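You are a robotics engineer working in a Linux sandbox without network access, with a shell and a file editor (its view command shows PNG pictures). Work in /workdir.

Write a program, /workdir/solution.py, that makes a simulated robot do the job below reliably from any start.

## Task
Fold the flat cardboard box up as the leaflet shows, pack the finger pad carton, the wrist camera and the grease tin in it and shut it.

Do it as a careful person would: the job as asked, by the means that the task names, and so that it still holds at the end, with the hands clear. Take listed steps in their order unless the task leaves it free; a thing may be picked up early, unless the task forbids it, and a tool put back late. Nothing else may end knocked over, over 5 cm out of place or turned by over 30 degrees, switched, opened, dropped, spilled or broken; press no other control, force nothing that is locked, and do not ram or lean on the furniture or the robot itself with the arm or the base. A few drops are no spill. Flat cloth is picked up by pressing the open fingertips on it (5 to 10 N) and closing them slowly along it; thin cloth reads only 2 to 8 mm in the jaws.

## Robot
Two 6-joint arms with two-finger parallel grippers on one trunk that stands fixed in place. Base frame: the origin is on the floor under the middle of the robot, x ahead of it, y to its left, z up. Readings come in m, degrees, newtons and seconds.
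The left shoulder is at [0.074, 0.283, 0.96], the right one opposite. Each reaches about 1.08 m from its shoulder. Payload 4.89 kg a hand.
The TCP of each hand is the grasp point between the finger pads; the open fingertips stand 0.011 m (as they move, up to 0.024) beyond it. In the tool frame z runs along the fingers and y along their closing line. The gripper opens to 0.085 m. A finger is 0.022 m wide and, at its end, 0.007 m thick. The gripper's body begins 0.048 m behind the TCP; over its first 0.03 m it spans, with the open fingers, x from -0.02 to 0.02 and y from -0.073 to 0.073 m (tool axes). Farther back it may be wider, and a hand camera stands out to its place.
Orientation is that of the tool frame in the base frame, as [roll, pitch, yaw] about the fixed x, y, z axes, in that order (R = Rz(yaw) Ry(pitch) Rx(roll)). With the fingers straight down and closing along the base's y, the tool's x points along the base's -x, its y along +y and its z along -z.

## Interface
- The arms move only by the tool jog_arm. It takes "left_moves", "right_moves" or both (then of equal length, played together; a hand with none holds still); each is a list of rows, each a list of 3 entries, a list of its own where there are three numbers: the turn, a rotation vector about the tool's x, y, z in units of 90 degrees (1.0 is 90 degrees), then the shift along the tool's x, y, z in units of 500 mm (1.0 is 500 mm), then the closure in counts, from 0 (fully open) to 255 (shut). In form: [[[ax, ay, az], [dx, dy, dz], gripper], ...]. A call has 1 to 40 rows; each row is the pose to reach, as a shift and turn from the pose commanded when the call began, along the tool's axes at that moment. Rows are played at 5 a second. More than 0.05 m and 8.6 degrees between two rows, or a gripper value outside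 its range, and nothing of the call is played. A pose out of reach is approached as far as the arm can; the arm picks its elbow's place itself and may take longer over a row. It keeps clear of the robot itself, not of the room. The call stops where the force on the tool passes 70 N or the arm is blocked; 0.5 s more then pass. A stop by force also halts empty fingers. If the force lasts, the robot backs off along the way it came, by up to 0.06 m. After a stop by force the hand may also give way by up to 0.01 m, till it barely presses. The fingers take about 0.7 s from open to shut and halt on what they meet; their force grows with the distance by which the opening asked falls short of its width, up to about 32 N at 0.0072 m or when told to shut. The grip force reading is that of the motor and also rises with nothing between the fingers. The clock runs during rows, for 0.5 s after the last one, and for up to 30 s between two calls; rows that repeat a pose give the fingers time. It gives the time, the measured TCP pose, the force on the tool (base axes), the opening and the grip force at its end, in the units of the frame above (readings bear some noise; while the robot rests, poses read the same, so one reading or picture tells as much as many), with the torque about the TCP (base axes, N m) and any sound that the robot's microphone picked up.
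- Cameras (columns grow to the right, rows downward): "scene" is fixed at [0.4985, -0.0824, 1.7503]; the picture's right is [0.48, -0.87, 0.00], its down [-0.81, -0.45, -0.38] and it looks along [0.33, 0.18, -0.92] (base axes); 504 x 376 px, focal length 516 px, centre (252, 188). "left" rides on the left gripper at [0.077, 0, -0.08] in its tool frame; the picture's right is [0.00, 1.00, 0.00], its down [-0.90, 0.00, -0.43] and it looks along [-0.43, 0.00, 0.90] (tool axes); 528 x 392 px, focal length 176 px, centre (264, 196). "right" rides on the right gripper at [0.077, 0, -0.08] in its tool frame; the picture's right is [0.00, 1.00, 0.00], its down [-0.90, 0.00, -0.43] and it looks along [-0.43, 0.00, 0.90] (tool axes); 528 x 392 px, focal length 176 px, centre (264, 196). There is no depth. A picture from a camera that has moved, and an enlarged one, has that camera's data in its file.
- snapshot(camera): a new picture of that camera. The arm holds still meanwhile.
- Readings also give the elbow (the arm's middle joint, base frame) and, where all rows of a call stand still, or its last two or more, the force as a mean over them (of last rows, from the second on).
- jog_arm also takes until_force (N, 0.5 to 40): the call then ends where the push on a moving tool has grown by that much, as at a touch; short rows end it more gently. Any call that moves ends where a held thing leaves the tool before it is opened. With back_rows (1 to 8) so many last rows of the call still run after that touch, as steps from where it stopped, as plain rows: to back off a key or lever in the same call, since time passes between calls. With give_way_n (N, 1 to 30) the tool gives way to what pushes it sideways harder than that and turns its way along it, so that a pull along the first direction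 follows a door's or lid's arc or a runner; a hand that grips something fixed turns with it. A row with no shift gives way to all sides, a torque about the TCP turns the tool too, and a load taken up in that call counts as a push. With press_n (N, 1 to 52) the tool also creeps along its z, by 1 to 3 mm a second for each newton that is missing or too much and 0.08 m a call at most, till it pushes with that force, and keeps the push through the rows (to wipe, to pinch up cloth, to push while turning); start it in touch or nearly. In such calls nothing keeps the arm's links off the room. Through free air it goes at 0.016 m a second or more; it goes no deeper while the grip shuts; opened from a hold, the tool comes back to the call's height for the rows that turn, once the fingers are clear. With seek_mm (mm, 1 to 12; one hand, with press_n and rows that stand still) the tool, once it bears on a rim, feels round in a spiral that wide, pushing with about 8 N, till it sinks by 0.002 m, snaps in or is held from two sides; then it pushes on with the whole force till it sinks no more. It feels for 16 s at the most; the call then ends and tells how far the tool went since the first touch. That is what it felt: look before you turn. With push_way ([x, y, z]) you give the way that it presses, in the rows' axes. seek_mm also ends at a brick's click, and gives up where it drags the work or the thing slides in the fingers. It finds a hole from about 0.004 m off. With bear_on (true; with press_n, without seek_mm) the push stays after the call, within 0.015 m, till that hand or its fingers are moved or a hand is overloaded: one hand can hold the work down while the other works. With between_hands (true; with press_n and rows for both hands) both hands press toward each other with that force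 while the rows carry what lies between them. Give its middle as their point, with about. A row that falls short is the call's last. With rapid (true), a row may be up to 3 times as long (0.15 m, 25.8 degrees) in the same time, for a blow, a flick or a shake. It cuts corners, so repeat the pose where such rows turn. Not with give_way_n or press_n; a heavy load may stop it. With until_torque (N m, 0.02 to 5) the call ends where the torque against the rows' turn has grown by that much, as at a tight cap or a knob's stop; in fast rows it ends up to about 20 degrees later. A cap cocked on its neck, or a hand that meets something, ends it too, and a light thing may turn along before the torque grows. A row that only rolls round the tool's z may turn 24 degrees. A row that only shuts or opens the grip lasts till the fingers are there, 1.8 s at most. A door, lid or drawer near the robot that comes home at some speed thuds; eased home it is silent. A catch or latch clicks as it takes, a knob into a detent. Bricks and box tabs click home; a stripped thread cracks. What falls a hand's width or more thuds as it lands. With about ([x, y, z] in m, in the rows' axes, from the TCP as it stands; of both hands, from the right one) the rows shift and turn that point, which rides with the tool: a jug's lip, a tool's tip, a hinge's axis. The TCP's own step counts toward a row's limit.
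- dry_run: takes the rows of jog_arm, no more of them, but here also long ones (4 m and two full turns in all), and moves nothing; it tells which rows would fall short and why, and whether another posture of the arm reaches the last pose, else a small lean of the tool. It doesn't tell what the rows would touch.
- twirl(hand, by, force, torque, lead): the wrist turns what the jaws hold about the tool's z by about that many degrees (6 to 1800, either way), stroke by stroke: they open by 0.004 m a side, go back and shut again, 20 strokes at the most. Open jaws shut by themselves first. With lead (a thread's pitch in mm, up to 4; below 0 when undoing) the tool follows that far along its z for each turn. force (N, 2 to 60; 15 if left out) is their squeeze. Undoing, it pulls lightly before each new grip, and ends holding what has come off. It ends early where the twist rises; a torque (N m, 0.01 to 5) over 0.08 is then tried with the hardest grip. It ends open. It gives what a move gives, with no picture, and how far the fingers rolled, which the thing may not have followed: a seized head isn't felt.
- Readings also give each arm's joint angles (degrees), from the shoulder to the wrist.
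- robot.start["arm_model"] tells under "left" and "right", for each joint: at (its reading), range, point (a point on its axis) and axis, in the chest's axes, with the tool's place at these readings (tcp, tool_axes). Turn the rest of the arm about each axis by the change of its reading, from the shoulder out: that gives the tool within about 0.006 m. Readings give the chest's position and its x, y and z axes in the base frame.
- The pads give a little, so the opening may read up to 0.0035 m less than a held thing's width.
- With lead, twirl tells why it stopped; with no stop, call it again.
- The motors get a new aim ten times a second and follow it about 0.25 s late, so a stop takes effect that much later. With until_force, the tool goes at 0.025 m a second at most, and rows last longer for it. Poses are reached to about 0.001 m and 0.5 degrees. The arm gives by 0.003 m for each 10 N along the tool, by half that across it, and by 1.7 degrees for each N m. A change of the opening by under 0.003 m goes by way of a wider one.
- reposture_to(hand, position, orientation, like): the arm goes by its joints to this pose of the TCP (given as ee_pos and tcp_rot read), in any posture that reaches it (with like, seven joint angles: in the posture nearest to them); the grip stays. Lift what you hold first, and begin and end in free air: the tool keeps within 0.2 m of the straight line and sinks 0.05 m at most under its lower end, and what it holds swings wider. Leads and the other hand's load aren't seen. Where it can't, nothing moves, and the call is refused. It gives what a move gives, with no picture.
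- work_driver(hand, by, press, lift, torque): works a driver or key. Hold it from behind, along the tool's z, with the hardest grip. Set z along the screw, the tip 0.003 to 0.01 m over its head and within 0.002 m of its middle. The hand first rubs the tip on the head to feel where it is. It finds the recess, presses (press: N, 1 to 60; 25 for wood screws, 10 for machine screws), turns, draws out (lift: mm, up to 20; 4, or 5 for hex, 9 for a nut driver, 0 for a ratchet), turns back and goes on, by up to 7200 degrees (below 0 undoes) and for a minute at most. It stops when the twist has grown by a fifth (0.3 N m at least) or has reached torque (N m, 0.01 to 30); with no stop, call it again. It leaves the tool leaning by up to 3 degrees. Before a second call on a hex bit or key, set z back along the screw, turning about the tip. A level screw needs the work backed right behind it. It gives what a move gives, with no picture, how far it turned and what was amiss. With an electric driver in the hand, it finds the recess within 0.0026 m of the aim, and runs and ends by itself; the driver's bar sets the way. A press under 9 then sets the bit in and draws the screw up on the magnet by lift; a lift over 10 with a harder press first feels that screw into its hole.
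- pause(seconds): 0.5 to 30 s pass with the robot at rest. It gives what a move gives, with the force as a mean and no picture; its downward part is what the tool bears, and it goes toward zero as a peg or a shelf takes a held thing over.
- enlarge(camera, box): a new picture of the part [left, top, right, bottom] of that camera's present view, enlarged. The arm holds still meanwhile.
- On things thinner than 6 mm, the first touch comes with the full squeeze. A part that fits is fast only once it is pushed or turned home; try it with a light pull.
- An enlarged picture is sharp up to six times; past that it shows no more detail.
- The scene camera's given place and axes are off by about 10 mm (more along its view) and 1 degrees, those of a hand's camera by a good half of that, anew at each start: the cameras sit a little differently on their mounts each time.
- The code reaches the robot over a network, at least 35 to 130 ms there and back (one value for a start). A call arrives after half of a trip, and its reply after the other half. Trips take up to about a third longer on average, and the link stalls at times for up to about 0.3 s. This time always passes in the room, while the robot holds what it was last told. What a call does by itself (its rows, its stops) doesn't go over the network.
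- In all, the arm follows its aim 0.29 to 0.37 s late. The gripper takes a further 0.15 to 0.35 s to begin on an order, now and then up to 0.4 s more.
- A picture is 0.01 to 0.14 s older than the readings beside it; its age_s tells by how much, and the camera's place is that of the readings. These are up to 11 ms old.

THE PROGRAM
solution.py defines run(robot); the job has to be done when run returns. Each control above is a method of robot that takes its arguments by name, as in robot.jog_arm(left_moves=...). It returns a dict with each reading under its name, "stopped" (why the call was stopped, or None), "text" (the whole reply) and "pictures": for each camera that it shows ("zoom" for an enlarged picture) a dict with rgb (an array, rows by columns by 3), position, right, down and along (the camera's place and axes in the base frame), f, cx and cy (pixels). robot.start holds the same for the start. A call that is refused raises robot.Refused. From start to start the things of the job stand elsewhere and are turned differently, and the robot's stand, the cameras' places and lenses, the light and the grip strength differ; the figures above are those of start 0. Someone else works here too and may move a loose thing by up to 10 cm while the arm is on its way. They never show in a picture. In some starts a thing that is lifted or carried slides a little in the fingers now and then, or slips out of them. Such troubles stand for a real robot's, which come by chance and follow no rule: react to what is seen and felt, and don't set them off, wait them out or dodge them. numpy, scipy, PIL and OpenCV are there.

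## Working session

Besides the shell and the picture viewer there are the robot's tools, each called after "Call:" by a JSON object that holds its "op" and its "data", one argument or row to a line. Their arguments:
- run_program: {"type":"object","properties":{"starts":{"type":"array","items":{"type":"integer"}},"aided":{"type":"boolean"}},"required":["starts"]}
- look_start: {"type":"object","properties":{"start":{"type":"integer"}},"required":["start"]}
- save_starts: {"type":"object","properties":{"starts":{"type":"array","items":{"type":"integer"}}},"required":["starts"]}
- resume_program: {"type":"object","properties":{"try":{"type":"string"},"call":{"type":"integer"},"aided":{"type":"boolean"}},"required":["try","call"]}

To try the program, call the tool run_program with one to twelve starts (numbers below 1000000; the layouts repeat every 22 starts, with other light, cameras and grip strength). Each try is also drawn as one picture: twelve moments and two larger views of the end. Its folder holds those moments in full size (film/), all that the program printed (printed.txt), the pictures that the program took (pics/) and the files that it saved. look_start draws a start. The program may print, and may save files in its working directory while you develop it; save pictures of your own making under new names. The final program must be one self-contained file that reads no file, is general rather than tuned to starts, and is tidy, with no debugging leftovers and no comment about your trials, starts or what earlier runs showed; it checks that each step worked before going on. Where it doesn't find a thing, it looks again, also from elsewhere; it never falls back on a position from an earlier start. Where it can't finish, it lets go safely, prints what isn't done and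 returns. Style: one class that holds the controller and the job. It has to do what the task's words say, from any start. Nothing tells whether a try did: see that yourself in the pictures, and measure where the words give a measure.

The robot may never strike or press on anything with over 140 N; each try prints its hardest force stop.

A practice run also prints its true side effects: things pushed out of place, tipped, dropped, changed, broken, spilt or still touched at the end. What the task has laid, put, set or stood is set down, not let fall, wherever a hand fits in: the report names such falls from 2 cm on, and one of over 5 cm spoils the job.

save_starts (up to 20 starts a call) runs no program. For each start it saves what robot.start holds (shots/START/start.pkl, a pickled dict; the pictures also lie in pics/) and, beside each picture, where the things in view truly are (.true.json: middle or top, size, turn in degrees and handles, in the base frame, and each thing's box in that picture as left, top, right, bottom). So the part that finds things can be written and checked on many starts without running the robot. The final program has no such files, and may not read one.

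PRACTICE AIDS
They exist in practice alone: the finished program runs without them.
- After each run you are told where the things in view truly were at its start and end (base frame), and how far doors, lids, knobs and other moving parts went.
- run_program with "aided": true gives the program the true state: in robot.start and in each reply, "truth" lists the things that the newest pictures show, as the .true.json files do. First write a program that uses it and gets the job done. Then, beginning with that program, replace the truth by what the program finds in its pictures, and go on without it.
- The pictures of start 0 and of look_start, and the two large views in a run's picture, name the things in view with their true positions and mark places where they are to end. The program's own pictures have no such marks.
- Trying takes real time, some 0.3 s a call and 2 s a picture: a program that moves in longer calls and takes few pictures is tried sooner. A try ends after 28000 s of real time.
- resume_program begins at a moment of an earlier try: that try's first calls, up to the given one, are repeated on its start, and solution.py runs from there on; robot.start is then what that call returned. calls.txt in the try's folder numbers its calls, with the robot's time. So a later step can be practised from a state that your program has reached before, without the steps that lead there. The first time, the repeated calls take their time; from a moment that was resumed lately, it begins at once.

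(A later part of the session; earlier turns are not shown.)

Call:
{"op": "run_program", "data": {
  "starts": [223,224,233,225,264,266,267,268,282,284],
  "aided": true
}}

```text
start 223: the program ran to its end; ended at 1222 s after 555 calls; force stops 0; side effects: none; picture: runs/043_start223/film.png
truly, at the start (base frame, m): flat cardboard box middle [0.772, 0.081, 0.741], turned 64.0 degrees; finger pad carton middle [0.981, -0.083, 0.75], turned 68.0 degrees; flat cardboard box inside top [0.771, 0.082, 0.743], turned 64.0 degrees; wrist camera middle [0.902, -0.266, 0.749], turned 57.0 degrees; grease tin middle [1.084, -0.146, 0.749], turned 161.0 degrees; flat cardboard box lid middle [0.574, 0.18, 0.741], turned to 0.0 degrees (shut 90.0, open 0.0); flat cardboard box left lid wing middle [0.523, 0.085, 0.741], turned to 0.0 degrees (shut 90.0, open 0.0); flat cardboard box lid flap middle [0.481, 0.225, 0.741], turned to 0.0 degrees (shut 90.0, open 0.0); flat cardboard box back wall middle [0.671, 0.132, 0.741], turned to -0.0 degrees (shut 90.0, open 0.0); flat cardboard box left back ear middle [0.619, 0.025, 0.741], turned to 0.0 degrees (shut 90.0, open 0.0); flat cardboard box right lid wing middle [0.619, 0.277, 0.741], turned to 0.0 degrees (shut 90.0, open 0.0); flat cardboard box right back ear middle [0.724, 0.237, 0.741], turned to 0.0 degrees (shut 90.0, open 0.0); flat cardboard box left side middle [0.72, -0.025, 0.741], turned to 0.0 degrees (shut 90.0, open 0.0); flat cardboard box right side middle [0.825, 0.187, 0.741], turned to 0.0 degrees (shut 90.0, open 0.0)
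truly, at the end (base frame, m): flat cardboard box left lid wing middle [0.63, -0.001, 0.773], turned to 88.4 degrees (shut 90.0, open 0.0); flat cardboard box left side middle [0.63, -0.007, 0.768], turned to 89.4 degrees (shut 90.0, open 0.0); flat cardboard box back wall middle [0.618, 0.119, 0.768], turned to 87.6 degrees (shut 90.0, open 0.0); flat cardboard box lid middle [0.681, 0.069, 0.794], turned to 93.0 degrees (shut 90.0, open 0.0); flat cardboard box wall top middle [0.752, 0.013, 0.795], turned to 85.8 degrees (shut 90.0, open 0.0); flat cardboard box inner wall middle [0.749, 0.016, 0.769], turned to 93.4 degrees (shut 90.0, open 0.0); flat cardboard box front wall middle [0.755, 0.011, 0.768], turned to 89.5 degrees (shut 90.0, open 0.0); flat cardboard box right side middle [0.744, 0.137, 0.768], turned to 89.4 degrees (shut 90.0, open 0.0)
truly, parts that move: flat cardboard box lid turns from 90 (shut) to 0 (open) degrees: 0 at the start, -0.8 to 93 on the way, 93 at the end; flat cardboard box left lid wing turns from 90 (shut) to 0 (open) degrees: 0 at the start, 0 to 167 on the way, 88.4 at the end; flat cardboard box lid flap turns from 90 (shut) to 0 (open) degrees: 0 at the start, 0 to 112.7 on the way, 86.8 at the end; flat cardboard box back wall turns from 90 (shut) to 0 (open) degrees: -0 at the start, -2 to 90.5 on the way, 87.6 at the end; flat cardboard box left back ear turns from 90 (shut) to 0 (open) degrees: 0 at the start, -49.4 to 131.1 on the way, 89.6 at the end; flat cardboard box right lid wing turns from 90 (shut) to 0 (open) degrees: 0 at the start, 0 to 172 on the way, 88.9 at the end; flat cardboard box right back ear turns from 90 (shut) to 0 (open) degrees: 0 at the start, -38.5 to 131.9 on the way, 89.6 at the end;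 flat cardboard box left side turns from 90 (shut) to 0 (open) degrees: 0 at the start, 0 to 153.5 on the way, 89.4 at the end
The box is folded, packed and shut.

start 224: the program ran to its end; ended at 1212 s after 554 calls; force stops 0; side effects: none; picture: runs/043_start224/film.png
truly, at the start (base frame, m): flat cardboard box middle [0.686, 0.061, 0.741], turned 59.0 degrees; finger pad carton middle [1.03, -0.055, 0.75], turned 124.0 degrees; flat cardboard box inside top [0.685, 0.062, 0.743], turned 59.0 degrees; wrist camera middle [0.803, -0.185, 0.749], turned 112.0 degrees; grease tin middle [0.891, -0.098, 0.749], turned -49.0 degrees; flat cardboard box right back ear middle [0.651, 0.221, 0.741], turned to 0.0 degrees (shut 90.0, open 0.0); flat cardboard box right side middle [0.747, 0.163, 0.741], turned to 0.0 degrees (shut 90.0, open 0.0); flat cardboard box right lid wing middle [0.55, 0.27, 0.741], turned to 0.0 degrees (shut 90.0, open 0.0); flat cardboard box back wall middle [0.589, 0.12, 0.741], turned to -0.0 degrees (shut 90.0, open 0.0); flat cardboard box lid middle [0.497, 0.176, 0.741], turned to 0.0 degrees (shut 90.0, open 0.0); box leaflet middle [0.938, 0.323, 0.873], turned -28.0 degrees; flat cardboard box left front ear middle [0.721, -0.098, 0.741], turned to -0.0 degrees (shut 90.0, open 0.0); flat cardboard box right front ear middle [0.844, 0.104, 0.741], turned to -0.0 degrees (shut 90.0, open 0.0); flat cardboard box front wall middle [0.783, 0.003, 0.741], turned to -0.0 degrees (shut 90.0, open 0.0); flat cardboard box left back ear middle [0.529, 0.019, 0.741], turned to 0.0 degrees (shut 90.0, open 0.0); flat cardboard box lid flap middle [0.409, 0.23, 0.741], turned to 0.0 degrees (shut 90.0,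 open 0.0)
truly, at the end (base frame, m): flat cardboard box left lid wing middle [0.562, -0.014, 0.773], turned to 88.6 degrees (shut 90.0, open 0.0); flat cardboard box left side middle [0.561, -0.02, 0.768], turned to 89.4 degrees (shut 90.0, open 0.0); flat cardboard box wall top middle [0.686, -0.021, 0.795], turned to 85.9 degrees (shut 90.0, open 0.0); flat cardboard box lid middle [0.625, 0.047, 0.794], turned to 92.8 degrees (shut 90.0, open 0.0); flat cardboard box back wall middle [0.571, 0.106, 0.768], turned to 87.6 degrees (shut 90.0, open 0.0); flat cardboard box lid flap middle [0.68, -0.015, 0.771], turned to 86.9 degrees (shut 90.0, open 0.0); flat cardboard box inner wall middle [0.683, -0.018, 0.769], turned to 93.3 degrees (shut 90.0, open 0.0); flat cardboard box front wall middle [0.688, -0.023, 0.768], turned to 89.5 degrees (shut 90.0, open 0.0); flat cardboard box right side middle [0.698, 0.103, 0.768], turned to 89.4 degrees (shut 90.0, open 0.0)
truly, parts that move: flat cardboard box right back ear turns from 90 (shut) to 0 (open) degrees: 0 at the start, -45.5 to 132 on the way, 89.6 at the end; flat cardboard box right side turns from 90 (shut) to 0 (open) degrees: 0 at the start, 0 to 152.6 on the way, 89.4 at the end; flat cardboard box right lid wing turns from 90 (shut) to 0 (open) degrees: 0 at the start, 0 to 172 on the way, 89.1 at the end; flat cardboard box back wall turns from 90 (shut) to 0 (open) degrees: -0 at the start, -2.2 to 90.5 on the way, 87.6 at the end; flat cardboard box lid turns from 90 (shut) to 0 (open) degrees: 0 at the start, -0.9 to 92.8 on the way, 92.8 at the end; flat cardboard box left front ear turns from 90 (shut) to 0 (open) degrees: -0 at the start, -54.8 to 132 on the way, 89.6 at the end; flat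 cardboard box right front ear turns from 90 (shut) to 0 (open) degrees: -0 at the start, -45.5 to 134.6 on the way, 89.6 at the end; flat cardboard box front wall turns from 90 (shut) to 0 (open) degrees: -0 at the start, -0.1 to 90.5 on the way, 89.5 at the end
The box is folded, packed and shut.

start 233: the program ran to its end; ended at 1536 s after 711 calls; force stops 2, the hardest at 70 N; side effects: none; picture: runs/043_start233/film.png
truly, at the start (base frame, m): flat cardboard box middle [0.503, -0.334, 0.741], turned 12.0 degrees; finger pad carton middle [0.575, -0.713, 0.75], turned -136.0 degrees; flat cardboard box inside top [0.503, -0.332, 0.743], turned 12.0 degrees; wrist camera middle [0.572, -0.586, 0.749], turned 101.0 degrees; grease tin middle [0.449, -0.6, 0.749], turned 10.0 degrees; flat cardboard box right lid wing middle [0.559, -0.091, 0.741], turned to 0.0 degrees (shut 90.0, open 0.0); flat cardboard box lid middle [0.455, -0.118, 0.741], turned to 0.0 degrees (shut 90.0, open 0.0); flat cardboard box lid flap middle [0.433, -0.017, 0.741], turned to 0.0 degrees (shut 90.0, open 0.0); flat cardboard box right back ear middle [0.594, -0.199, 0.741], turned to 0.0 degrees (shut 90.0, open 0.0); flat cardboard box left front ear middle [0.412, -0.469, 0.741], turned to -0.0 degrees (shut 90.0, open 0.0); tennis ball middle [0.459, -0.72, 0.777], turned -83.0 degrees; flat cardboard box back wall middle [0.478, -0.223, 0.741], turned to -0.0 degrees (shut 90.0, open 0.0); flat cardboard box inner wall middle [0.54, -0.503, 0.741], turned to -0.0 degrees (shut 90.0, open 0.0); flat cardboard box wall top middle [0.534, -0.474, 0.741], turned to -0.0 degrees (shut 90.0, open 0.0); flat cardboard box front wall middle [0.527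, -0.445, 0.741], turned to -0.0 degrees (shut 90.0, open 0.0); odds dish middle [0.459, -0.72, 0.753], turned -83.0 degrees
truly, at the end (base frame, m): flat cardboard box middle [0.495, -0.197, 0.742], turned -11.0 degrees; finger pad carton middle [0.575, -0.713, 0.75], turned -136.0 degrees; flat cardboard box inside top [0.495, -0.195, 0.743], turned -11.0 degrees; wrist camera middle [0.572, -0.586, 0.749], turned 101.0 degrees; grease tin middle [0.449, -0.6, 0.749], turned 10.0 degrees; flat cardboard box wall top middle [0.479, -0.279, 0.794], turned to 93.2 degrees (shut 90.0, open 0.0); flat cardboard box front wall middle [0.479, -0.282, 0.768], turned to 89.5 degrees (shut 90.0, open 0.0); flat cardboard box inner wall middle [0.48, -0.275, 0.768], turned to 86.1 degrees (shut 90.0, open 0.0); flat cardboard box left lid wing middle [0.432, 0.044, 0.742], turned to 0.0 degrees (shut 90.0, open 0.0); flat cardboard box left back ear middle [0.45, -0.099, 0.768], turned to 81.4 degrees (shut 90.0, open 0.0); flat cardboard box lid middle [0.537, 0.02, 0.741], turned to 0.1 degrees (shut 90.0, open 0.0); flat cardboard box lid flap middle [0.557, 0.122, 0.742], turned to 0.2 degrees (shut 90.0, open 0.0); flat cardboard box left side middle [0.405, -0.18, 0.768], turned to 89.8 degrees (shut 90.0, open 0.0); flat cardboard box back wall middle [0.516, -0.086, 0.742], turned to -0.1 degrees (shut 90.0, open 0.0); flat cardboard box right back ear middle [0.573, -0.123, 0.768], turned to 82.4 degrees (shut 90.0, open 0.0); flat cardboard box right side middle [0.585, -0.215, 0.768], turned to 89.8 degrees (shut 90.0, open 0.0)
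truly, parts that move: flat cardboard box right lid wing turns from 90 (shut) to 0 (open) degrees: 0 at the start, 0 to 0.1 on the way, 0 at the end; flat cardboard box lid turns from 90 (shut) to 0 (open) degrees: 0 at the start, -0.8 to 0.2 on the way, 0.1 at the end; flat cardboard box lid flap turns from 90 (shut) to 0 (open) degrees: 0 at the start, 0 to 0.3 on the way, 0.2 at the end; flat cardboard box right back ear turns from 90 (shut) to 0 (open) degrees: 0 at the start, -37.1 to 134.2 on the way, 82.4 at the end; flat cardboard box left front ear turns from 90 (shut) to 0 (open) degrees: -0 at the start, -40.9 to 136.6 on the way, 89.6 at the end; flat cardboard box back wall turns from 90 (shut) to 0 (open) degrees: -0 at the start, -2 to 0.4 on the way, -0.1 at the end; flat cardboard box inner wall turns from 90 (shut) to 0 (open) degrees: -0 at the start, -0 to 123.9 on the way, 86.1 at the end; flat cardboard box wall top turns from 90 (shut) to 0 (open) degrees: -0 at the start, -0 to 94.9 on the way, 93.2 at the end
rolling the front wall: stopped in row 7 (left hand): the force on the tool passed its limit at 70 N (the readings are from after the stop); the commanded pose is now the measured one
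rolling the front wall: stopped in row 7 (left hand): the force on the tool passed its limit at 70 N (the readings are from after the stop); the commanded pose is now the measured one
rolling the front wall: the tabs did not click into their slots
rolling the front wall: the tabs did not click into their slots
rolling the front wall: the tabs did not click into their slots
rolling the front wall: the tabs did not click into their slots
rolling the front wall: the tabs did not click into their slots
rolling the front wall: the tabs did not click into their slots
Stopped: rolling the front wall fails again and again. Not done: rolling the front wall, folding the near wing, folding the far wing, folding the flap, raising the lid, packing the finger pad carton, packing the wrist camera, packing the grease tin, shutting the lid

start 225: the program ran to its end; ended at 1193 s after 543 calls; force stops 0; side effects: none; picture: runs/043_start225/film.png
truly, at the start (base frame, m): flat cardboard box middle [0.64, 0.196, 0.741], turned 45.0 degrees; finger pad carton middle [0.67, -0.059, 0.75], turned 89.0 degrees; flat cardboard box inside top [0.639, 0.198, 0.743], turned 45.0 degrees; wrist camera middle [0.835, 0.008, 0.749], turned 64.0 degrees; grease tin middle [0.903, -0.037, 0.749], turned 178.0 degrees; flat cardboard box right back ear middle [0.644, 0.359, 0.741], turned to 0.0 degrees (shut 90.0, open 0.0); flat cardboard box right lid wing middle [0.558, 0.432, 0.741], turned to 0.0 degrees (shut 90.0, open 0.0); tennis ball middle [0.843, -0.139, 0.777], turned -75.0 degrees; flat cardboard box lid middle [0.484, 0.353, 0.741], turned to 0.0 degrees (shut 90.0, open 0.0); flat cardboard box right side middle [0.724, 0.28, 0.741], turned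 to 0.0 degrees (shut 90.0, open 0.0); flat cardboard box back wall middle [0.56, 0.277, 0.741], turned to -0.0 degrees (shut 90.0, open 0.0); odds dish middle [0.843, -0.139, 0.753], turned -75.0 degrees; flat cardboard box lid flap middle [0.411, 0.427, 0.741], turned to 0.0 degrees (shut 90.0, open 0.0); box leaflet middle [0.943, 0.34, 0.873], turned -56.0 degrees; flat cardboard box left front ear middle [0.635, 0.033, 0.741], turned to -0.0 degrees (shut 90.0, open 0.0); flat cardboard box left lid wing middle [0.405, 0.28, 0.741], turned to 0.0 degrees (shut 90.0, open 0.0)
truly, at the end (base frame, m): flat cardboard box left lid wing middle [0.561, 0.136, 0.773], turned to 88.7 degrees (shut 90.0, open 0.0); flat cardboard box left side middle [0.56, 0.13, 0.768], turned to 89.4 degrees (shut 90.0, open 0.0); flat cardboard box back wall middle [0.569, 0.257, 0.768], turned to 87.6 degrees (shut 90.0, open 0.0); flat cardboard box lid middle [0.623, 0.197, 0.794], turned to 92.9 degrees (shut 90.0, open 0.0); flat cardboard box wall top middle [0.684, 0.13, 0.795], turned to 85.3 degrees (shut 90.0, open 0.0); flat cardboard box lid flap middle [0.679, 0.136, 0.771], turned to 86.8 degrees (shut 90.0, open 0.0); flat cardboard box inner wall middle [0.682, 0.133, 0.769], turned to 93.9 degrees (shut 90.0, open 0.0); flat cardboard box front wall middle [0.686, 0.128, 0.768], turned to 89.5 degrees (shut 90.0, open 0.0); flat cardboard box right side middle [0.696, 0.254, 0.768], turned to 89.4 degrees (shut 90.0, open 0.0)
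truly, parts that move: flat cardboard box right back ear turns from 90 (shut) to 0 (open) degrees: 0 at the start, -42.9 to 131.1 on the way, 89.6 at the end; flat cardboard box right lid wing turns from 90 (shut) to 0 (open) degrees: 0 at the start, 0 to 171.2 on the way, 89.5 at the end; flat cardboard box lid turns from 90 (shut) to 0 (open) degrees: 0 at the start, -0.8 to 92.9 on the way, 92.9 at the end; flat cardboard box right side turns from 90 (shut) to 0 (open) degrees: 0 at the start, 0 to 151.9 on the way, 89.4 at the end; flat cardboard box back wall turns from 90 (shut) to 0 (open) degrees: -0 at the start, -1.9 to 90.5 on the way, 87.6 at the end; flat cardboard box lid flap turns from 90 (shut) to 0 (open) degrees: 0 at the start, 0 to 111.2 on the way, 86.8 at the end; flat cardboard box left front ear turns from 90 (shut) to 0 (open) degrees: -0 at the start, -45.2 to 135.5 on the way, 89.6 at the end; flat cardboard box left lid wing turns from 90 (shut) to 0 (open) degrees: 0 at the start, 0 to 171.3 on the way, 88.7 at the end
The box is folded, packed and shut.

start 264: the program ran to its end; ended at 1200 s after 551 calls; force stops 0; side effects: none; picture: runs/043_start264/film.png
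truly, at the start (base frame, m): flat cardboard box middle [0.761, 0.127, 0.741], turned 29.0 degrees; finger pad carton middle [1.01, 0.1, 0.75], turned 165.0 degrees; flat cardboard box inside top [0.761, 0.128, 0.743], turned 29.0 degrees; wrist camera middle [1.053, -0.234, 0.749], turned -40.0 degrees; grease tin middle [0.874, -0.104, 0.749], turned -3.0 degrees; flat cardboard box lid middle [0.653, 0.32, 0.741], turned to 0.0 degrees (shut 90.0, open 0.0); flat cardboard box left lid wing middle [0.557, 0.27, 0.741], turned to 0.0 degrees (shut 90.0, open 0.0); flat cardboard box lid flap middle [0.602, 0.41, 0.741], turned to 0.0 degrees (shut 90.0, open 0.0); flat cardboard box back wall middle [0.706, 0.226, 0.741], turned to -0.0 degrees (shut 90.0, open 0.0); flat cardboard box left back ear middle [0.603, 0.167, 0.741], turned to 0.0 degrees (shut 90.0, open 0.0); flat cardboard box right lid wing middle [0.745, 0.376, 0.741], turned to 0.0 degrees (shut 90.0, open 0.0); flat cardboard box left front ear middle [0.714, -0.029, 0.741], turned to -0.0 degrees (shut 90.0, open 0.0); flat cardboard box right back ear middle [0.809, 0.283, 0.741], turned to 0.0 degrees (shut 90.0, open 0.0); flat cardboard box left side middle [0.659, 0.069, 0.741], turned to 0.0 degrees (shut 90.0, open 0.0); flat cardboard box right side middle [0.864, 0.185, 0.741], turned to 0.0 degrees (shut 90.0, open 0.0); flat cardboard box inner wall middle [0.846, -0.023, 0.741], turned to -0.0 degrees (shut 90.0, open 0.0)
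truly, at the end (base frame, m): flat cardboard box left lid wing middle [0.609, 0.081, 0.774], turned to 88.1 degrees (shut 90.0, open 0.0); flat cardboard box left side middle [0.607, 0.076, 0.768], turned to 89.3 degrees (shut 90.0, open 0.0); flat cardboard box wall top middle [0.727, 0.043, 0.795], turned to 87.1 degrees (shut 90.0, open 0.0); flat cardboard box lid middle [0.686, 0.124, 0.794], turned to 92.6 degrees (shut 90.0, open 0.0); flat cardboard box back wall middle [0.65, 0.196, 0.768], turned to 87.6 degrees (shut 90.0, open 0.0); flat cardboard box lid flap middle [0.723, 0.051, 0.772], turned to 87.1 degrees (shut 90.0, open 0.0); flat cardboard box inner wall middle [0.725, 0.047, 0.769], turned to 92.2 degrees (shut 90.0, open 0.0); flat cardboard box front wall middle [0.729, 0.04, 0.768], turned to 89.5 degrees (shut 90.0, open 0.0); flat cardboard box right side middle [0.771, 0.159, 0.768], turned to 89.3 degrees (shut 90.0, open 0.0)
truly, parts that move: flat cardboard box lid turns from 90 (shut) to 0 (open) degrees: 0 at the start, -0.7 to 92.6 on the way, 92.6 at the end; flat cardboard box left lid wing turns from 90 (shut) to 0 (open) degrees: 0 at the start, 0 to 169.4 on the way, 88.1 at the end; flat cardboard box lid flap turns from 90 (shut) to 0 (open) degrees: 0 at the start, 0 to 113.3 on the way, 87.1 at the end; flat cardboard box back wall turns from 90 (shut) to 0 (open) degrees: -0 at the start, -1.9 to 90.5 on the way, 87.6 at the end; flat cardboard box left back ear turns from 90 (shut) to 0 (open) degrees: 0 at the start, -48.4 to 133 on the way, 89.5 at the end; flat cardboard box right lid wing turns from 90 (shut) to 0 (open) degrees: 0 at the start, 0 to 168.4 on the way, 88.7 at the end; flat cardboard box left front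 ear turns from 90 (shut) to 0 (open) degrees: -0 at the start, -48.4 to 132.6 on the way, 89.6 at the end; flat cardboard box right back ear turns from 90 (shut) to 0 (open) degrees: 0 at the start, -36.3 to 133 on the way, 89.5 at the end
The box is folded, packed and shut.

start 266: the program ran to its end; ended at 1193 s after 546 calls; force stops 0; side effects: none; picture: runs/043_start266/film.png
truly, at the start (base frame, m): flat cardboard box middle [0.758, 0.025, 0.741], turned 58.0 degrees; finger pad carton middle [0.856, -0.313, 0.75], turned 68.0 degrees; flat cardboard box inside top [0.756, 0.026, 0.743], turned 58.0 degrees; wrist camera middle [1.08, -0.183, 0.749], turned -78.0 degrees; grease tin middle [0.918, -0.237, 0.749], turned 24.0 degrees; flat cardboard box lid middle [0.569, 0.142, 0.741], turned to 0.0 degrees (shut 90.0, open 0.0); flat cardboard box left lid wing middle [0.51, 0.052, 0.741], turned to 0.0 degrees (shut 90.0, open 0.0); flat cardboard box lid flap middle [0.481, 0.196, 0.741], turned to 0.0 degrees (shut 90.0, open 0.0); flat cardboard box back wall middle [0.661, 0.085, 0.741], turned to -0.0 degrees (shut 90.0, open 0.0); flat cardboard box right lid wing middle [0.623, 0.235, 0.741], turned to 0.0 degrees (shut 90.0, open 0.0); flat cardboard box left back ear middle [0.6, -0.016, 0.741], turned to 0.0 degrees (shut 90.0, open 0.0); flat cardboard box right back ear middle [0.724, 0.185, 0.741], turned to 0.0 degrees (shut 90.0, open 0.0); flat cardboard box left side middle [0.695, -0.075, 0.741], turned to 0.0 degrees (shut 90.0, open 0.0); flat cardboard box right side middle [0.82, 0.126, 0.741], turned to 0.0 degrees (shut 90.0, open 0.0); box leaflet middle [0.871, 0.269, 0.873], turned -41.0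 degrees; flat cardboard box left front ear middle [0.791, -0.134, 0.741], turned to -0.0 degrees (shut 90.0, open 0.0)
truly, at the end (base frame, m): flat cardboard box left lid wing middle [0.56, -0.101, 0.773], turned to 89.1 degrees (shut 90.0, open 0.0); flat cardboard box left side middle [0.56, -0.107, 0.768], turned to 89.4 degrees (shut 90.0, open 0.0); flat cardboard box back wall middle [0.552, 0.02, 0.768], turned to 87.6 degrees (shut 90.0, open 0.0); flat cardboard box lid middle [0.613, -0.032, 0.794], turned to 93.0 degrees (shut 90.0, open 0.0); flat cardboard box wall top middle [0.683, -0.09, 0.795], turned to 86.5 degrees (shut 90.0, open 0.0); flat cardboard box lid flap middle [0.677, -0.084, 0.771], turned to 86.8 degrees (shut 90.0, open 0.0); flat cardboard box right lid wing middle [0.672, 0.033, 0.773], turned to 88.9 degrees (shut 90.0, open 0.0); flat cardboard box inner wall middle [0.68, -0.087, 0.769], turned to 92.8 degrees (shut 90.0, open 0.0); flat cardboard box front wall middle [0.686, -0.092, 0.768], turned to 89.5 degrees (shut 90.0, open 0.0); flat cardboard box right side middle [0.678, 0.034, 0.768], turned to 89.4 degrees (shut 90.0, open 0.0)
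truly, parts that move: flat cardboard box lid turns from 90 (shut) to 0 (open) degrees: 0 at the start, -1.1 to 93 on the way, 93 at the end; flat cardboard box left lid wing turns from 90 (shut) to 0 (open) degrees: 0 at the start, -1.2 to 172 on the way, 89.1 at the end; flat cardboard box lid flap turns from 90 (shut) to 0 (open) degrees: 0 at the start, 0 to 108.8 on the way, 86.8 at the end; flat cardboard box back wall turns from 90 (shut) to 0 (open) degrees: -0 at the start, -2.1 to 90.5 on the way, 87.6 at the end; flat cardboard box right lid wing turns from 90 (shut) to 0 (open) degrees: 0 at the start, 0 to 172 on the way, 88.9 at the end; flat cardboard box left back ear turns from 90 (shut) to 0 (open) degrees: 0 at the start, -59.1 to 132.9 on the way, 89.5 at the end; flat cardboard box right back ear turns from 90 (shut) to 0 (open) degrees: 0 at the start, -39.4 to 131.5 on the way, 89.5 at the end; flat cardboard box left side turns from 90 (shut) to 0 (open) degrees: 0 at the start, 0 to 156.4 on the way, 89.4 at the end
The box is folded, packed and shut.

start 267: the program ran to its end; ended at 1238 s after 547 calls; force stops 0; side effects: none; picture: runs/043_start267/film.png
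truly, at the start (base frame, m): flat cardboard box middle [0.772, 0.081, 0.741], turned 64.0 degrees; finger pad carton middle [0.981, -0.083, 0.75], turned 68.0 degrees; flat cardboard box inside top [0.771, 0.082, 0.743], turned 64.0 degrees; wrist camera middle [0.902, -0.266, 0.749], turned 57.0 degrees; grease tin middle [1.084, -0.146, 0.749], turned 161.0 degrees; flat cardboard box right back ear middle [0.724, 0.237, 0.741], turned to 0.0 degrees (shut 90.0, open 0.0); flat cardboard box right lid wing middle [0.619, 0.277, 0.741], turned to 0.0 degrees (shut 90.0, open 0.0); flat cardboard box back wall middle [0.671, 0.132, 0.741], turned to -0.0 degrees (shut 90.0, open 0.0); flat cardboard box lid middle [0.574, 0.18, 0.741], turned to 0.0 degrees (shut 90.0, open 0.0); flat cardboard box right side middle [0.825, 0.187, 0.741], turned to 0.0 degrees (shut 90.0, open 0.0); flat cardboard box lid flap middle [0.481, 0.225, 0.741], turned to 0.0 degrees (shut 90.0, open 0.0); flat cardboard box left lid wing middle [0.523, 0.085, 0.741], turned to 0.0 degrees (shut 90.0, open 0.0); flat cardboard box left back ear middle [0.619, 0.025, 0.741], turned to 0.0 degrees (shut 90.0, open 0.0); flat cardboard box right front ear middle [0.925, 0.137, 0.741], turned to -0.0 degrees (shut 90.0, open 0.0); flat cardboard box left side middle [0.72, -0.025, 0.741], turned to 0.0 degrees (shut 90.0, open 0.0); flat cardboard box front wall middle [0.874, 0.031, 0.741], turned to -0.0 degrees (shut 90.0, open 0.0)
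truly, at the end (base frame, m): flat cardboard box left lid wing middle [0.62, -0.012, 0.774], turned to 88.4 degrees (shut 90.0, open 0.0); flat cardboard box left side middle [0.62, -0.018, 0.768], turned to 89.3 degrees (shut 90.0, open 0.0); flat cardboard box back wall middle [0.605, 0.108, 0.768], turned to 87.6 degrees (shut 90.0, open 0.0); flat cardboard box lid middle [0.669, 0.06, 0.794], turned to 92.4 degrees (shut 90.0, open 0.0); flat cardboard box wall top middle [0.742, 0.006, 0.795], turned to 88.9 degrees (shut 90.0, open 0.0); flat cardboard box right lid wing middle [0.724, 0.128, 0.774], turned to 88.4 degrees (shut 90.0, open 0.0); flat cardboard box right side middle [0.73, 0.129, 0.768], turned to 89.3 degrees (shut 90.0, open 0.0); flat cardboard box inner wall middle [0.739, 0.008, 0.769], turned to 90.4 degrees (shut 90.0, open 0.0); flat cardboard box front wall middle [0.745, 0.004, 0.768], turned to 89.5 degrees (shut 90.0, open 0.0)
truly, parts that move: flat cardboard box right back ear turns from 90 (shut) to 0 (open) degrees: 0 at the start, -43.3 to 133 on the way, 89.5 at the end; flat cardboard box right lid wing turns from 90 (shut) to 0 (open) degrees: 0 at the start, 0 to 170.5 on the way, 88.4 at the end; flat cardboard box back wall turns from 90 (shut) to 0 (open) degrees: -0 at the start, -2.1 to 90.5 on the way, 87.6 at the end; flat cardboard box lid turns from 90 (shut) to 0 (open) degrees: 0 at the start, -0.9 to 92.4 on the way, 92.4 at the end; flat cardboard box right side turns from 90 (shut) to 0 (open) degrees: 0 at the start, 0 to 151.9 on the way, 89.3 at the end; flat cardboard box lid flap turns from 90 (shut) to 0 (open) degrees: 0 at the start, 0 to 110.7 on the way, 87.3 at the end; flat cardboard box left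 lid wing turns from 90 (shut) to 0 (open) degrees: 0 at the start, 0 to 167.9 on the way, 88.4 at the end; flat cardboard box left back ear turns from 90 (shut) to 0 (open) degrees: 0 at the start, -50.7 to 133.7 on the way, 89.5 at the end
The box is folded, packed and shut.

start 268: the program ran to its end; ended at 1245 s after 575 calls; force stops 0; side effects: none; picture: runs/043_start268/film.png
truly, at the start (base frame, m): flat cardboard box middle [0.686, 0.061, 0.741], turned 59.0 degrees; finger pad carton middle [1.03, -0.056, 0.75], turned 124.0 degrees; flat cardboard box inside top [0.685, 0.062, 0.743], turned 59.0 degrees; wrist camera middle [0.802, -0.185, 0.749], turned 112.0 degrees; grease tin middle [0.891, -0.098, 0.749], turned -49.0 degrees; flat cardboard box back wall middle [0.589, 0.12, 0.741], turned to -0.0 degrees (shut 90.0, open 0.0); flat cardboard box lid middle [0.497, 0.176, 0.741], turned to 0.0 degrees (shut 90.0, open 0.0); flat cardboard box right back ear middle [0.651, 0.22, 0.741], turned to 0.0 degrees (shut 90.0, open 0.0); flat cardboard box right lid wing middle [0.55, 0.27, 0.741], turned to 0.0 degrees (shut 90.0, open 0.0); flat cardboard box left back ear middle [0.529, 0.019, 0.741], turned to 0.0 degrees (shut 90.0, open 0.0); flat cardboard box left lid wing middle [0.438, 0.086, 0.741], turned to 0.0 degrees (shut 90.0, open 0.0); flat cardboard box right side middle [0.748, 0.162, 0.741], turned to 0.0 degrees (shut 90.0, open 0.0); flat cardboard box lid flap middle [0.409, 0.229, 0.741], turned to 0.0 degrees (shut 90.0, open 0.0); flat cardboard box left side middle [0.625, -0.04, 0.741], turned to 0.0 degrees (shut 90.0, open 0.0); flat cardboard box left front ear middle [0.721, -0.098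, 0.741], turned to -0.0 degrees (shut 90.0, open 0.0); flat cardboard box front wall middle [0.783, 0.002, 0.741], turned to -0.0 degrees (shut 90.0, open 0.0)
truly, at the end (base frame, m): flat cardboard box left lid wing middle [0.562, -0.015, 0.774], turned to 88.3 degrees (shut 90.0, open 0.0); flat cardboard box left side middle [0.561, -0.021, 0.768], turned to 89.3 degrees (shut 90.0, open 0.0); flat cardboard box back wall middle [0.57, 0.106, 0.768], turned to 87.6 degrees (shut 90.0, open 0.0); flat cardboard box wall top middle [0.685, -0.021, 0.795], turned to 88.2 degrees (shut 90.0, open 0.0); flat cardboard box lid middle [0.624, 0.046, 0.794], turned to 92.5 degrees (shut 90.0, open 0.0); flat cardboard box lid flap middle [0.68, -0.015, 0.772], turned to 87.2 degrees (shut 90.0, open 0.0); flat cardboard box inner wall middle [0.683, -0.018, 0.769], turned to 91.0 degrees (shut 90.0, open 0.0); flat cardboard box front wall middle [0.687, -0.024, 0.768], turned to 89.5 degrees (shut 90.0, open 0.0); flat cardboard box right side middle [0.697, 0.102, 0.768], turned to 89.3 degrees (shut 90.0, open 0.0)
truly, parts that move: flat cardboard box back wall turns from 90 (shut) to 0 (open) degrees: -0 at the start, -1.9 to 90.5 on the way, 87.6 at the end; flat cardboard box lid turns from 90 (shut) to 0 (open) degrees: 0 at the start, -0.8 to 92.5 on the way, 92.5 at the end; flat cardboard box right back ear turns from 90 (shut) to 0 (open) degrees: 0 at the start, -39.9 to 132.5 on the way, 89.5 at the end; flat cardboard box right lid wing turns from 90 (shut) to 0 (open) degrees: 0 at the start, 0 to 169.8 on the way, 88.3 at the end; flat cardboard box left back ear turns from 90 (shut) to 0 (open) degrees: 0 at the start, -57.1 to 132.4 on the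 way, 89.5 at the end; flat cardboard box left lid wing turns from 90 (shut) to 0 (open) degrees: 0 at the start, 0 to 170.4 on the way, 88.3 at the end; flat cardboard box right side turns from 90 (shut) to 0 (open) degrees: 0 at the start, 0 to 151 on the way, 89.3 at the end; flat cardboard box lid flap turns from 90 (shut) to 0 (open) degrees: 0 at the start, 0 to 110.5 on the way, 87.2 at the end
packing the wrist camera: the wrist camera is not between the fingers
The box is folded, packed and shut.

start 282: the program ran to its end; ended at 1236 s after 550 calls; force stops 0; side effects: none; picture: runs/043_start282/film.png
truly, at the start (base frame, m): flat cardboard box middle [0.701, 0.275, 0.741], turned 58.0 degrees; finger pad carton middle [0.89, 0.094, 0.75], turned 38.0 degrees; flat cardboard box inside top [0.7, 0.276, 0.743], turned 58.0 degrees; wrist camera middle [0.873, -0.067, 0.749], turned 162.0 degrees; grease tin middle [1.049, 0.109, 0.749], turned -9.0 degrees; flat cardboard box back wall middle [0.605, 0.336, 0.741], turned to -0.0 degrees (shut 90.0, open 0.0); flat cardboard box right back ear middle [0.669, 0.435, 0.741], turned to 0.0 degrees (shut 90.0, open 0.0); flat cardboard box right side middle [0.764, 0.375, 0.741], turned to 0.0 degrees (shut 90.0, open 0.0); flat cardboard box lid middle [0.514, 0.393, 0.741], turned to 0.0 degrees (shut 90.0, open 0.0); flat cardboard box right lid wing middle [0.569, 0.486, 0.741], turned to 0.0 degrees (shut 90.0, open 0.0); flat cardboard box left back ear middle [0.543, 0.236, 0.741], turned to 0.0 degrees (shut 90.0, open 0.0); flat cardboard box left side middle [0.638, 0.175, 0.741], turned to 0.0 degrees (shut 90.0, open 0.0); flat cardboard box left lid wing middle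 [0.454, 0.304, 0.741], turned to 0.0 degrees (shut 90.0, open 0.0); flat cardboard box front wall middle [0.797, 0.215, 0.741], turned to -0.0 degrees (shut 90.0, open 0.0); flat cardboard box right front ear middle [0.859, 0.315, 0.741], turned to -0.0 degrees (shut 90.0, open 0.0); flat cardboard box lid flap middle [0.427, 0.449, 0.741], turned to 0.0 degrees (shut 90.0, open 0.0)
truly, at the end (base frame, m): flat cardboard box left lid wing middle [0.583, 0.131, 0.773], turned to 88.4 degrees (shut 90.0, open 0.0); flat cardboard box left side middle [0.582, 0.125, 0.768], turned to 89.4 degrees (shut 90.0, open 0.0); flat cardboard box back wall middle [0.596, 0.251, 0.768], turned to 87.6 degrees (shut 90.0, open 0.0); flat cardboard box lid middle [0.648, 0.189, 0.793], turned to 93.2 degrees (shut 90.0, open 0.0); flat cardboard box wall top middle [0.706, 0.12, 0.795], turned to 86.4 degrees (shut 90.0, open 0.0); flat cardboard box lid flap middle [0.701, 0.126, 0.77], turned to 86.5 degrees (shut 90.0, open 0.0); flat cardboard box inner wall middle [0.704, 0.123, 0.769], turned to 92.9 degrees (shut 90.0, open 0.0); flat cardboard box front wall middle [0.708, 0.117, 0.768], turned to 89.5 degrees (shut 90.0, open 0.0); flat cardboard box right side middle [0.723, 0.243, 0.768], turned to 89.4 degrees (shut 90.0, open 0.0)
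truly, parts that move: flat cardboard box back wall turns from 90 (shut) to 0 (open) degrees: -0 at the start, -2.1 to 90.5 on the way, 87.6 at the end; flat cardboard box right back ear turns from 90 (shut) to 0 (open) degrees: 0 at the start, -39.4 to 134 on the way, 89.5 at the end; flat cardboard box right side turns from 90 (shut) to 0 (open) degrees: 0 at the start, 0 to 150.8 on the way, 89.4 at the end; flat cardboard box lid turns from 90 (shut) to 0 (open) degrees: 0 at the start, -0.3 to 93.2 on the way, 93.2 at the end; flat cardboard box right lid wing turns from 90 (shut) to 0 (open) degrees: 0 at the start, 0 to 172 on the way, 89 at the end; flat cardboard box left back ear turns from 90 (shut) to 0 (open) degrees: 0 at the start, -47.9 to 131.1 on the way, 89.5 at the end; flat cardboard box left side turns from 90 (shut) to 0 (open) degrees: 0 at the start, 0 to 153.2 on the way, 89.4 at the end; flat cardboard box left lid wing turns from 90 (shut) to 0 (open) degrees: 0 at the start, 0 to 170.1 on the way, 88.4 at the end
The box is folded, packed and shut.

start 284: the program ran to its end; ended at 1175 s after 529 calls; force stops 0; side effects: none; picture: runs/043_start284/film.png
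truly, at the start (base frame, m): flat cardboard box middle [0.761, 0.161, 0.741], turned 71.0 degrees; finger pad carton middle [0.878, -0.151, 0.75], turned 139.0 degrees; flat cardboard box inside top [0.76, 0.162, 0.743], turned 71.0 degrees; wrist camera middle [0.813, -0.077, 0.749], turned -59.0 degrees; grease tin middle [1.034, 0.138, 0.749], turned 41.0 degrees; flat cardboard box lid flap middle [0.453, 0.264, 0.741], turned to 0.0 degrees (shut 90.0, open 0.0); flat cardboard box lid middle [0.552, 0.231, 0.741], turned to -0.0 degrees (shut 90.0, open 0.0); flat cardboard box right lid wing middle [0.583, 0.334, 0.741], turned to 0.0 degrees (shut 90.0, open 0.0); flat cardboard box left lid wing middle [0.514, 0.13, 0.741], turned to 0.0 degrees (shut 90.0, open 0.0); flat cardboard box left back ear middle [0.617, 0.085, 0.741], turned to 0.0 degrees (shut 90.0, open 0.0); flat cardboard box back wall middle [0.654, 0.197, 0.741], turned to -0.0 degrees (shut 90.0, open 0.0); flat cardboard box left side middle [0.724, 0.049, 0.741], turned to 0.0 degrees (shut 90.0, open 0.0); flat cardboard box right back ear middle [0.692, 0.309, 0.741], turned to 0.0 degrees (shut 90.0, open 0.0); flat cardboard box left front ear middle [0.831, 0.013, 0.741], turned to -0.0 degrees (shut 90.0, open 0.0)
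truly, at the end (base frame, m): flat cardboard box left lid wing middle [0.571, 0.113, 0.773], turned to 88.7 degrees (shut 90.0, open 0.0); flat cardboard box left side middle [0.571, 0.108, 0.768], turned to 89.4 degrees (shut 90.0, open 0.0); flat cardboard box back wall middle [0.587, 0.233, 0.768], turned to 87.6 degrees (shut 90.0, open 0.0); flat cardboard box wall top middle [0.694, 0.1, 0.795], turned to 83.9 degrees (shut 90.0, open 0.0); flat cardboard box lid middle [0.637, 0.171, 0.794], turned to 92.8 degrees (shut 90.0, open 0.0); flat cardboard box lid flap middle [0.689, 0.107, 0.771], turned to 86.9 degrees (shut 90.0, open 0.0); flat cardboard box inner wall middle [0.692, 0.103, 0.769], turned to 95.3 degrees (shut 90.0, open 0.0); flat cardboard box front wall middle [0.697, 0.098, 0.768], turned to 89.5 degrees (shut 90.0, open 0.0); flat cardboard box right side middle [0.713, 0.223, 0.768], turned to 89.4 degrees (shut 90.0, open 0.0)
truly, parts that move: flat cardboard box lid flap turns from 90 (shut) to 0 (open) degrees: 0 at the start, 0 to 113.8 on the way, 86.9 at the end; flat cardboard box lid turns from 90 (shut) to 0 (open) degrees: -0 at the start, -0.4 to 92.8 on the way, 92.8 at the end; flat cardboard box right lid wing turns from 90 (shut) to 0 (open) degrees: 0 at the start, 0 to 168.8 on the way, 88.7 at the end; flat cardboard box left lid wing turns from 90 (shut) to 0 (open) degrees: 0 at the start, 0 to 170.4 on the way, 88.7 at the end; flat cardboard box left back ear turns from 90 (shut) to 0 (open) degrees: 0 at the start, -48.9 to 129.2 on the way, 89.6 at the end; flat cardboard box back wall turns from 90 (shut) to 0 (open) degrees: -0 at the start, -1.9 to 90.5 on the way, 87.6 at the end; flat cardboard box left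 side turns from 90 (shut) to 0 (open) degrees: 0 at the start, 0 to 153.5 on the way, 89.4 at the end; flat cardboard box right back ear turns from 90 (shut) to 0 (open) degrees: 0 at the start, -34.7 to 131.4 on the way, 89.6 at the end
The box is folded, packed and shut.
```

```bash
cd /workdir; sed -n '/^rolling/,$p' runs/043_start233/log.txt | cut -c1-190 | head -60; for s in 223 224 225 264 266 267 268 282 284; do echo == $s; grep "pressed\|g#.*press" runs/043_start$s/log.txt | cut -c1-100 | tr -s ' ' | tr '\n' ';'; echo; done
```

```text
rolling the front wall #240 t=567
  way right 18
  close 0.99 [ 0.2 -0.3  0.2] moved [ 0.3 -0.   0. ]
  close 0.87 [-0.5  0.2  0.2] moved [ 0.1 -0.2  0. ]
  close 0.76 [-0.4  0.3  0. ] moved [ 0.1  0.7 -0.2]
   #268 ['row 3 (right hand): the held thing left the tool; the comma']
   #269 ['row 1 (right hand): the held thing left the tool; the comma']
   #275 ['row 3 (right hand): the held thing left the tool; the comma']
   #277 ['row 2 (right hand): the held thing left the tool; the comma']
   #284 ['row 3 (right hand): the held thing left the tool; the comma']
  pressed 20 z 60.7 [-2.9  3.6 17.9]
   #286 ['heard: click, click', 'row 5 (right hand): the held thing left the tool; the comma']
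  pressed 32 z 57.6 [-4.2  6.6 26.3]
   g#289 press (20, 32) 2 wt=80 iw=100 lid=-0 bw=0 [ 0.1 -1.3 -0.3] [-0.  -0.1 -0.3]
  pressed 35 z 55.2 [-3.2  3.9 33.7]
   #293 ['row 7 (left hand): the force on the tool passed its limit a']
!! rolling the front wall: stopped in row 7 (left hand): the force on the tool passed its limit at 70 N (the readings are from after the stop); the commanded pose is now the measured one
  look #300 0.95 MOVED [ 9.2 -9.3 -2.3] [-0.   0.6  0.1] wt=94(58) nfe=90(84) fw=90(89) iw=86(60) ns=90(82) 
rolling the front wall #300 t=693
  way right 18
  close 0.97 [0.1 0.1 0. ] moved [ 0.1 -0.5 -0. ]
  close 0.83 [-0.6  0.2  0.1] moved [ 0.  -0.2 -0. ]
  pressed 20 z 56.7 [-1.1  3.6 19.9]
  pressed 32 z 56.4 [-3.9  7.  32.2]
   g#332 press (20, 32) 0 wt=92 iw=89 lid=0 bw=-0 [ 0.3 -0.2  0.1] [0.  0.7 0.3]
  pressed 30 z 56.8 [-6.7  8.8 29.9]
  pressed 46 z 56.3 [-10.8  11.3  47.4]
   g#338 press (30, 46) 0 wt=93 iw=87 lid=-0 bw=-0 [-0.8  0.7  2.5] [ 0.3  0.5 -0.5]
  pressed 35 z 56.4 [-6.7  7.8 34.4]
   #342 ['row 7 (left hand): the force on the tool passed its limit a']
!! rolling the front wall: stopped in row 7 (left hand): the force on the tool passed its limit at 70 N (the readings are from after the stop); the commanded pose is now the measured one
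  look #350 0.98 MOVED [ 5.  -1.8 -1.7] [-0.2  0.8  0.1] ffe=90(84) 
rolling the front wall #350 t=785
  slide left n [-20.  60. -16.]
  close 0.96 [-0.4  1.8  0.1] moved [-0.4  1.   0.1]
  look #365 0.98  [-0.7 -0.1 -0.1]  
  way right 18
  close 0.93 [-0.4  0.8  0. ] moved [0.4 0.8 0.1]
  close 0.82 [-0.7  1.   0.1] moved [ 0.1  0.2 -0. ]
  pressed 20 z 57.7 [-4.1  2.5 19.6]
  pressed 32 z 57.5 [-6.7  4.1 31.7]
   g#397 press (20, 32) 0 wt=89 iw=92 lid=-0 bw=0 [-0.  -0.7  0.2] [-0.8 -0.8  0.1]
  pressed 30 z 57.7 [-7.4  6.3 31.1]
  pressed 46 z 57.0 [-11.4   9.9  45.7]
   g#403 press (30, 46) 0 wt=90 iw=90 lid=0 bw=-0 [-0.2  0.2 -0.2] [0.8 0.3 0.2]
  pressed 35 z 57.3 [-7.4  6.1 33.1]
  pressed 52 z 56.6 [-12.9  10.6  51.5]
   g#409 press (35, 52) 0 wt=94 iw=86 lid=-0 bw=0 [ 1.  -0.8  2.4] [-1.   0.2 -0.1]
!! rolling the front wall: the tabs did not click into their slots
  look #417 0.97  [-0.6 -0.3 -0. ] fs=90(90) 
rolling the front wall #417 t=924
  way right 18
  close 0.94 [-0.1  0.5  0.2] moved [0.7 0.7 0.1]
  close 0.79 [-0.2  0.7  0.2] moved [0.5 0.3 0. ]
  pressed 20 z 57.3 [-5.3  3.4 18.7]
  pressed 32 z 56.4 [-9.2  5.2 32.9]
   g#449 press (20, 32) 0 wt=94 iw=87 lid=0 bw=-0 [-0.6 -0.6  0.6] [ 0.6  0.3 -0.3]
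  pressed 30 z 56.5 [-7.3  5.6 28.7]
  pressed 46 z 56.1 [-12.4  10.3  44.6]
   g#455 press (30, 46) 0 wt=94 iw=86 lid=0 bw=-0 [ 0.1 -0.6  0.4] [ 0.6 -0.   0.4]
== 223
 pressed 20 z 59.6 [-0.5 2.5 18.9]; pressed 32 z 57.6 [-3.6 8.1 33.1]; g#282 press (20, 32) 2 wt=82 iw=99 lid=0 bw=0 [-0.7 0.1 0. ] [ 0.8 -0.2 -0.8]; pressed 35 z 55.0 [-2.8 3.8 32.8]; pressed 52 z 22.5 [ 0.1 -0.5 0.1]; g#288 press (35, 52) 2 wt=93 iw=86 lid=-0 bw=0 [-0.4 0.4 0.5] [ 0.3 -0.2 -0.4];
== 224
 pressed 20 z 59.6 [-2.6 2.2 19.3]; pressed 32 z 56.2 [-0.9 3.8 7.9]; g#284 press (20, 32) 0 wt=74 iw=107 lid=0 bw=-0 [ 0.1 -0.2 0.4] [-0.1 -1.3 2.7]; pressed 30 z 56.3 [-5.5 8.7 28.7]; pressed 46 z 48.1 [-4.5 14.6 41.8]; g#290 press (30, 46) 2 wt=94 iw=86 lid=-0 bw=0 [-0.3 0.4 0.1] [-0.8 -0.4 0. ]; pressed 35 z 56.5 [-4.4 3.5 34. ]; pressed 52 z 56.0 [-4.9 3.1 50.9]; g#296 press (35, 52) 2 wt=93 iw=87 lid=0 bw=-0 [ 0.2 -0.1 -1. ] [ 0.1 0.1 -0.2];
== 225
 pressed 20 z 59.9 [-4.2 3.6 19.9]; pressed 32 z 58.2 [ 0.5 -1.5 10.3]; g#284 press (20, 32) 2 wt=82 iw=98 bw=0 [-0.1 0. 0.2] [-1. 0.1 0.1]; pressed 35 z 46.4 [-3.9 4.5 33.5]; pressed 52 z 45.6 [-6.3 5.9 52.6]; g#290 press (35, 52) 2 wt=93 iw=86 lid=0 bw=-0 [ 0.7 0.6 -0.2] [ 0.3 0.4 -0.1];
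== 264
 pressed 20 z 60.0 [-2.5 2.3 11.7]; pressed 32 z 55.7 [-5.2 7.5 32.6]; g#281 press (20, 32) 2 wt=85 iw=95 lid=0 bw=-0 [ 0.7 -0. -0.2] [ 0. -0.6 2.3]; pressed 35 z 46.3 [-5.3 4.6 32.6]; pressed 52 z 45.7 [-8.3 5.5 50.3]; g#287 press (35, 52) 2 wt=93 iw=86 lid=0 bw=-0 [-0.7 0.2 -0.3] [-1. -0. 0.2];
== 266
 pressed 20 z 59.7 [-0.4 2.3 8.6]; pressed 32 z 57.7 [-2. 5.9 31.6]; g#282 press (20, 32) 2 wt=81 iw=100 lid=0 bw=-0 [-0.2 -0.3 1.5] [ 1.3 -0.2 0.3]; pressed 35 z 55.3 [-2.7 4. 34.5]; pressed 52 z 54.3 [-2.1 3. 52.6]; g#288 press (35, 52) 2 wt=94 iw=86 lid=0 bw=-0 [ 0.7 -0.5 -0.3] [-0.3 0.9 -0.5];
== 267
 pressed 20 z 58.5 [-2.6 4.4 20.3]; pressed 32 z 49.3 [-2.5 7.9 27.6]; g#283 press (20, 32) 2 wt=82 iw=98 lid=-0 bw=0 [-0.2 -0.5 -0.3] [-0.4 0.4 0.7]; pressed 35 z 55.0 [-2.3 3.6 33.5]; pressed 52 z 54.1 [-4.7 3.7 51.9]; g#289 press (35, 52) 2 wt=93 iw=86 lid=0 bw=-0 [-0.2 0.1 0.3] [ 0.3 -0.2 -0.2];
== 268
 pressed 20 z 59.7 [-0.4 4. 19. ]; pressed 32 z 57.6 [-3.8 8.7 32.9]; g#280 press (20, 32) 2 wt=81 iw=99 lid=0 bw=-0 [ 0. 0.5 -0.2] [ 0.2 -0.7 -0.5]; pressed 35 z 56.6 [-4.3 3.1 33.4]; pressed 52 z 55.6 [-7.1 2.9 52.7]; g#286 press (35, 52) 2 wt=93 iw=86 lid=0 bw=-0 [0.6 0.2 2.4] [-0.3 -0.8 -0.4];
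== 282
 pressed 20 z 59.8 [-3.2 2.4 18.3]; pressed 32 z 56.1 [-4.7 7.9 32.7]; g#280 press (20, 32) 2 wt=83 iw=98 bw=-0 [ 0. 0.8 -0.2] [-0.3 -0. 0.1]; pressed 35 z 54.7 [-5.1 4. 33.8]; pressed 52 z 10.6 [-1.4 0.6 -0.9]; g#286 press (35, 52) 2 wt=92 iw=87 bw=-0 [-0.2 -0.9 -0.2] [ 0.6 -0.7 0.9];
== 284
 pressed 20 z 60.0 [-1.2 2.3 11.4]; pressed 32 z 57.8 [-6.8 6.6 31.3]; g#282 press (20, 32) 2 wt=80 iw=100 bw=-0 [-0.7 -0.4 0.1] [1. 0.1 1.6]; pressed 35 z 56.7 [-6.1 3.5 33.7]; pressed 52 z 55.7 [-9. 2.7 50.4]; g#288 press (35, 52) 2 wt=93 iw=86 lid=-0 bw=0 [-0.9 0.8 -0.4] [-0.2 0. 0.2];
```

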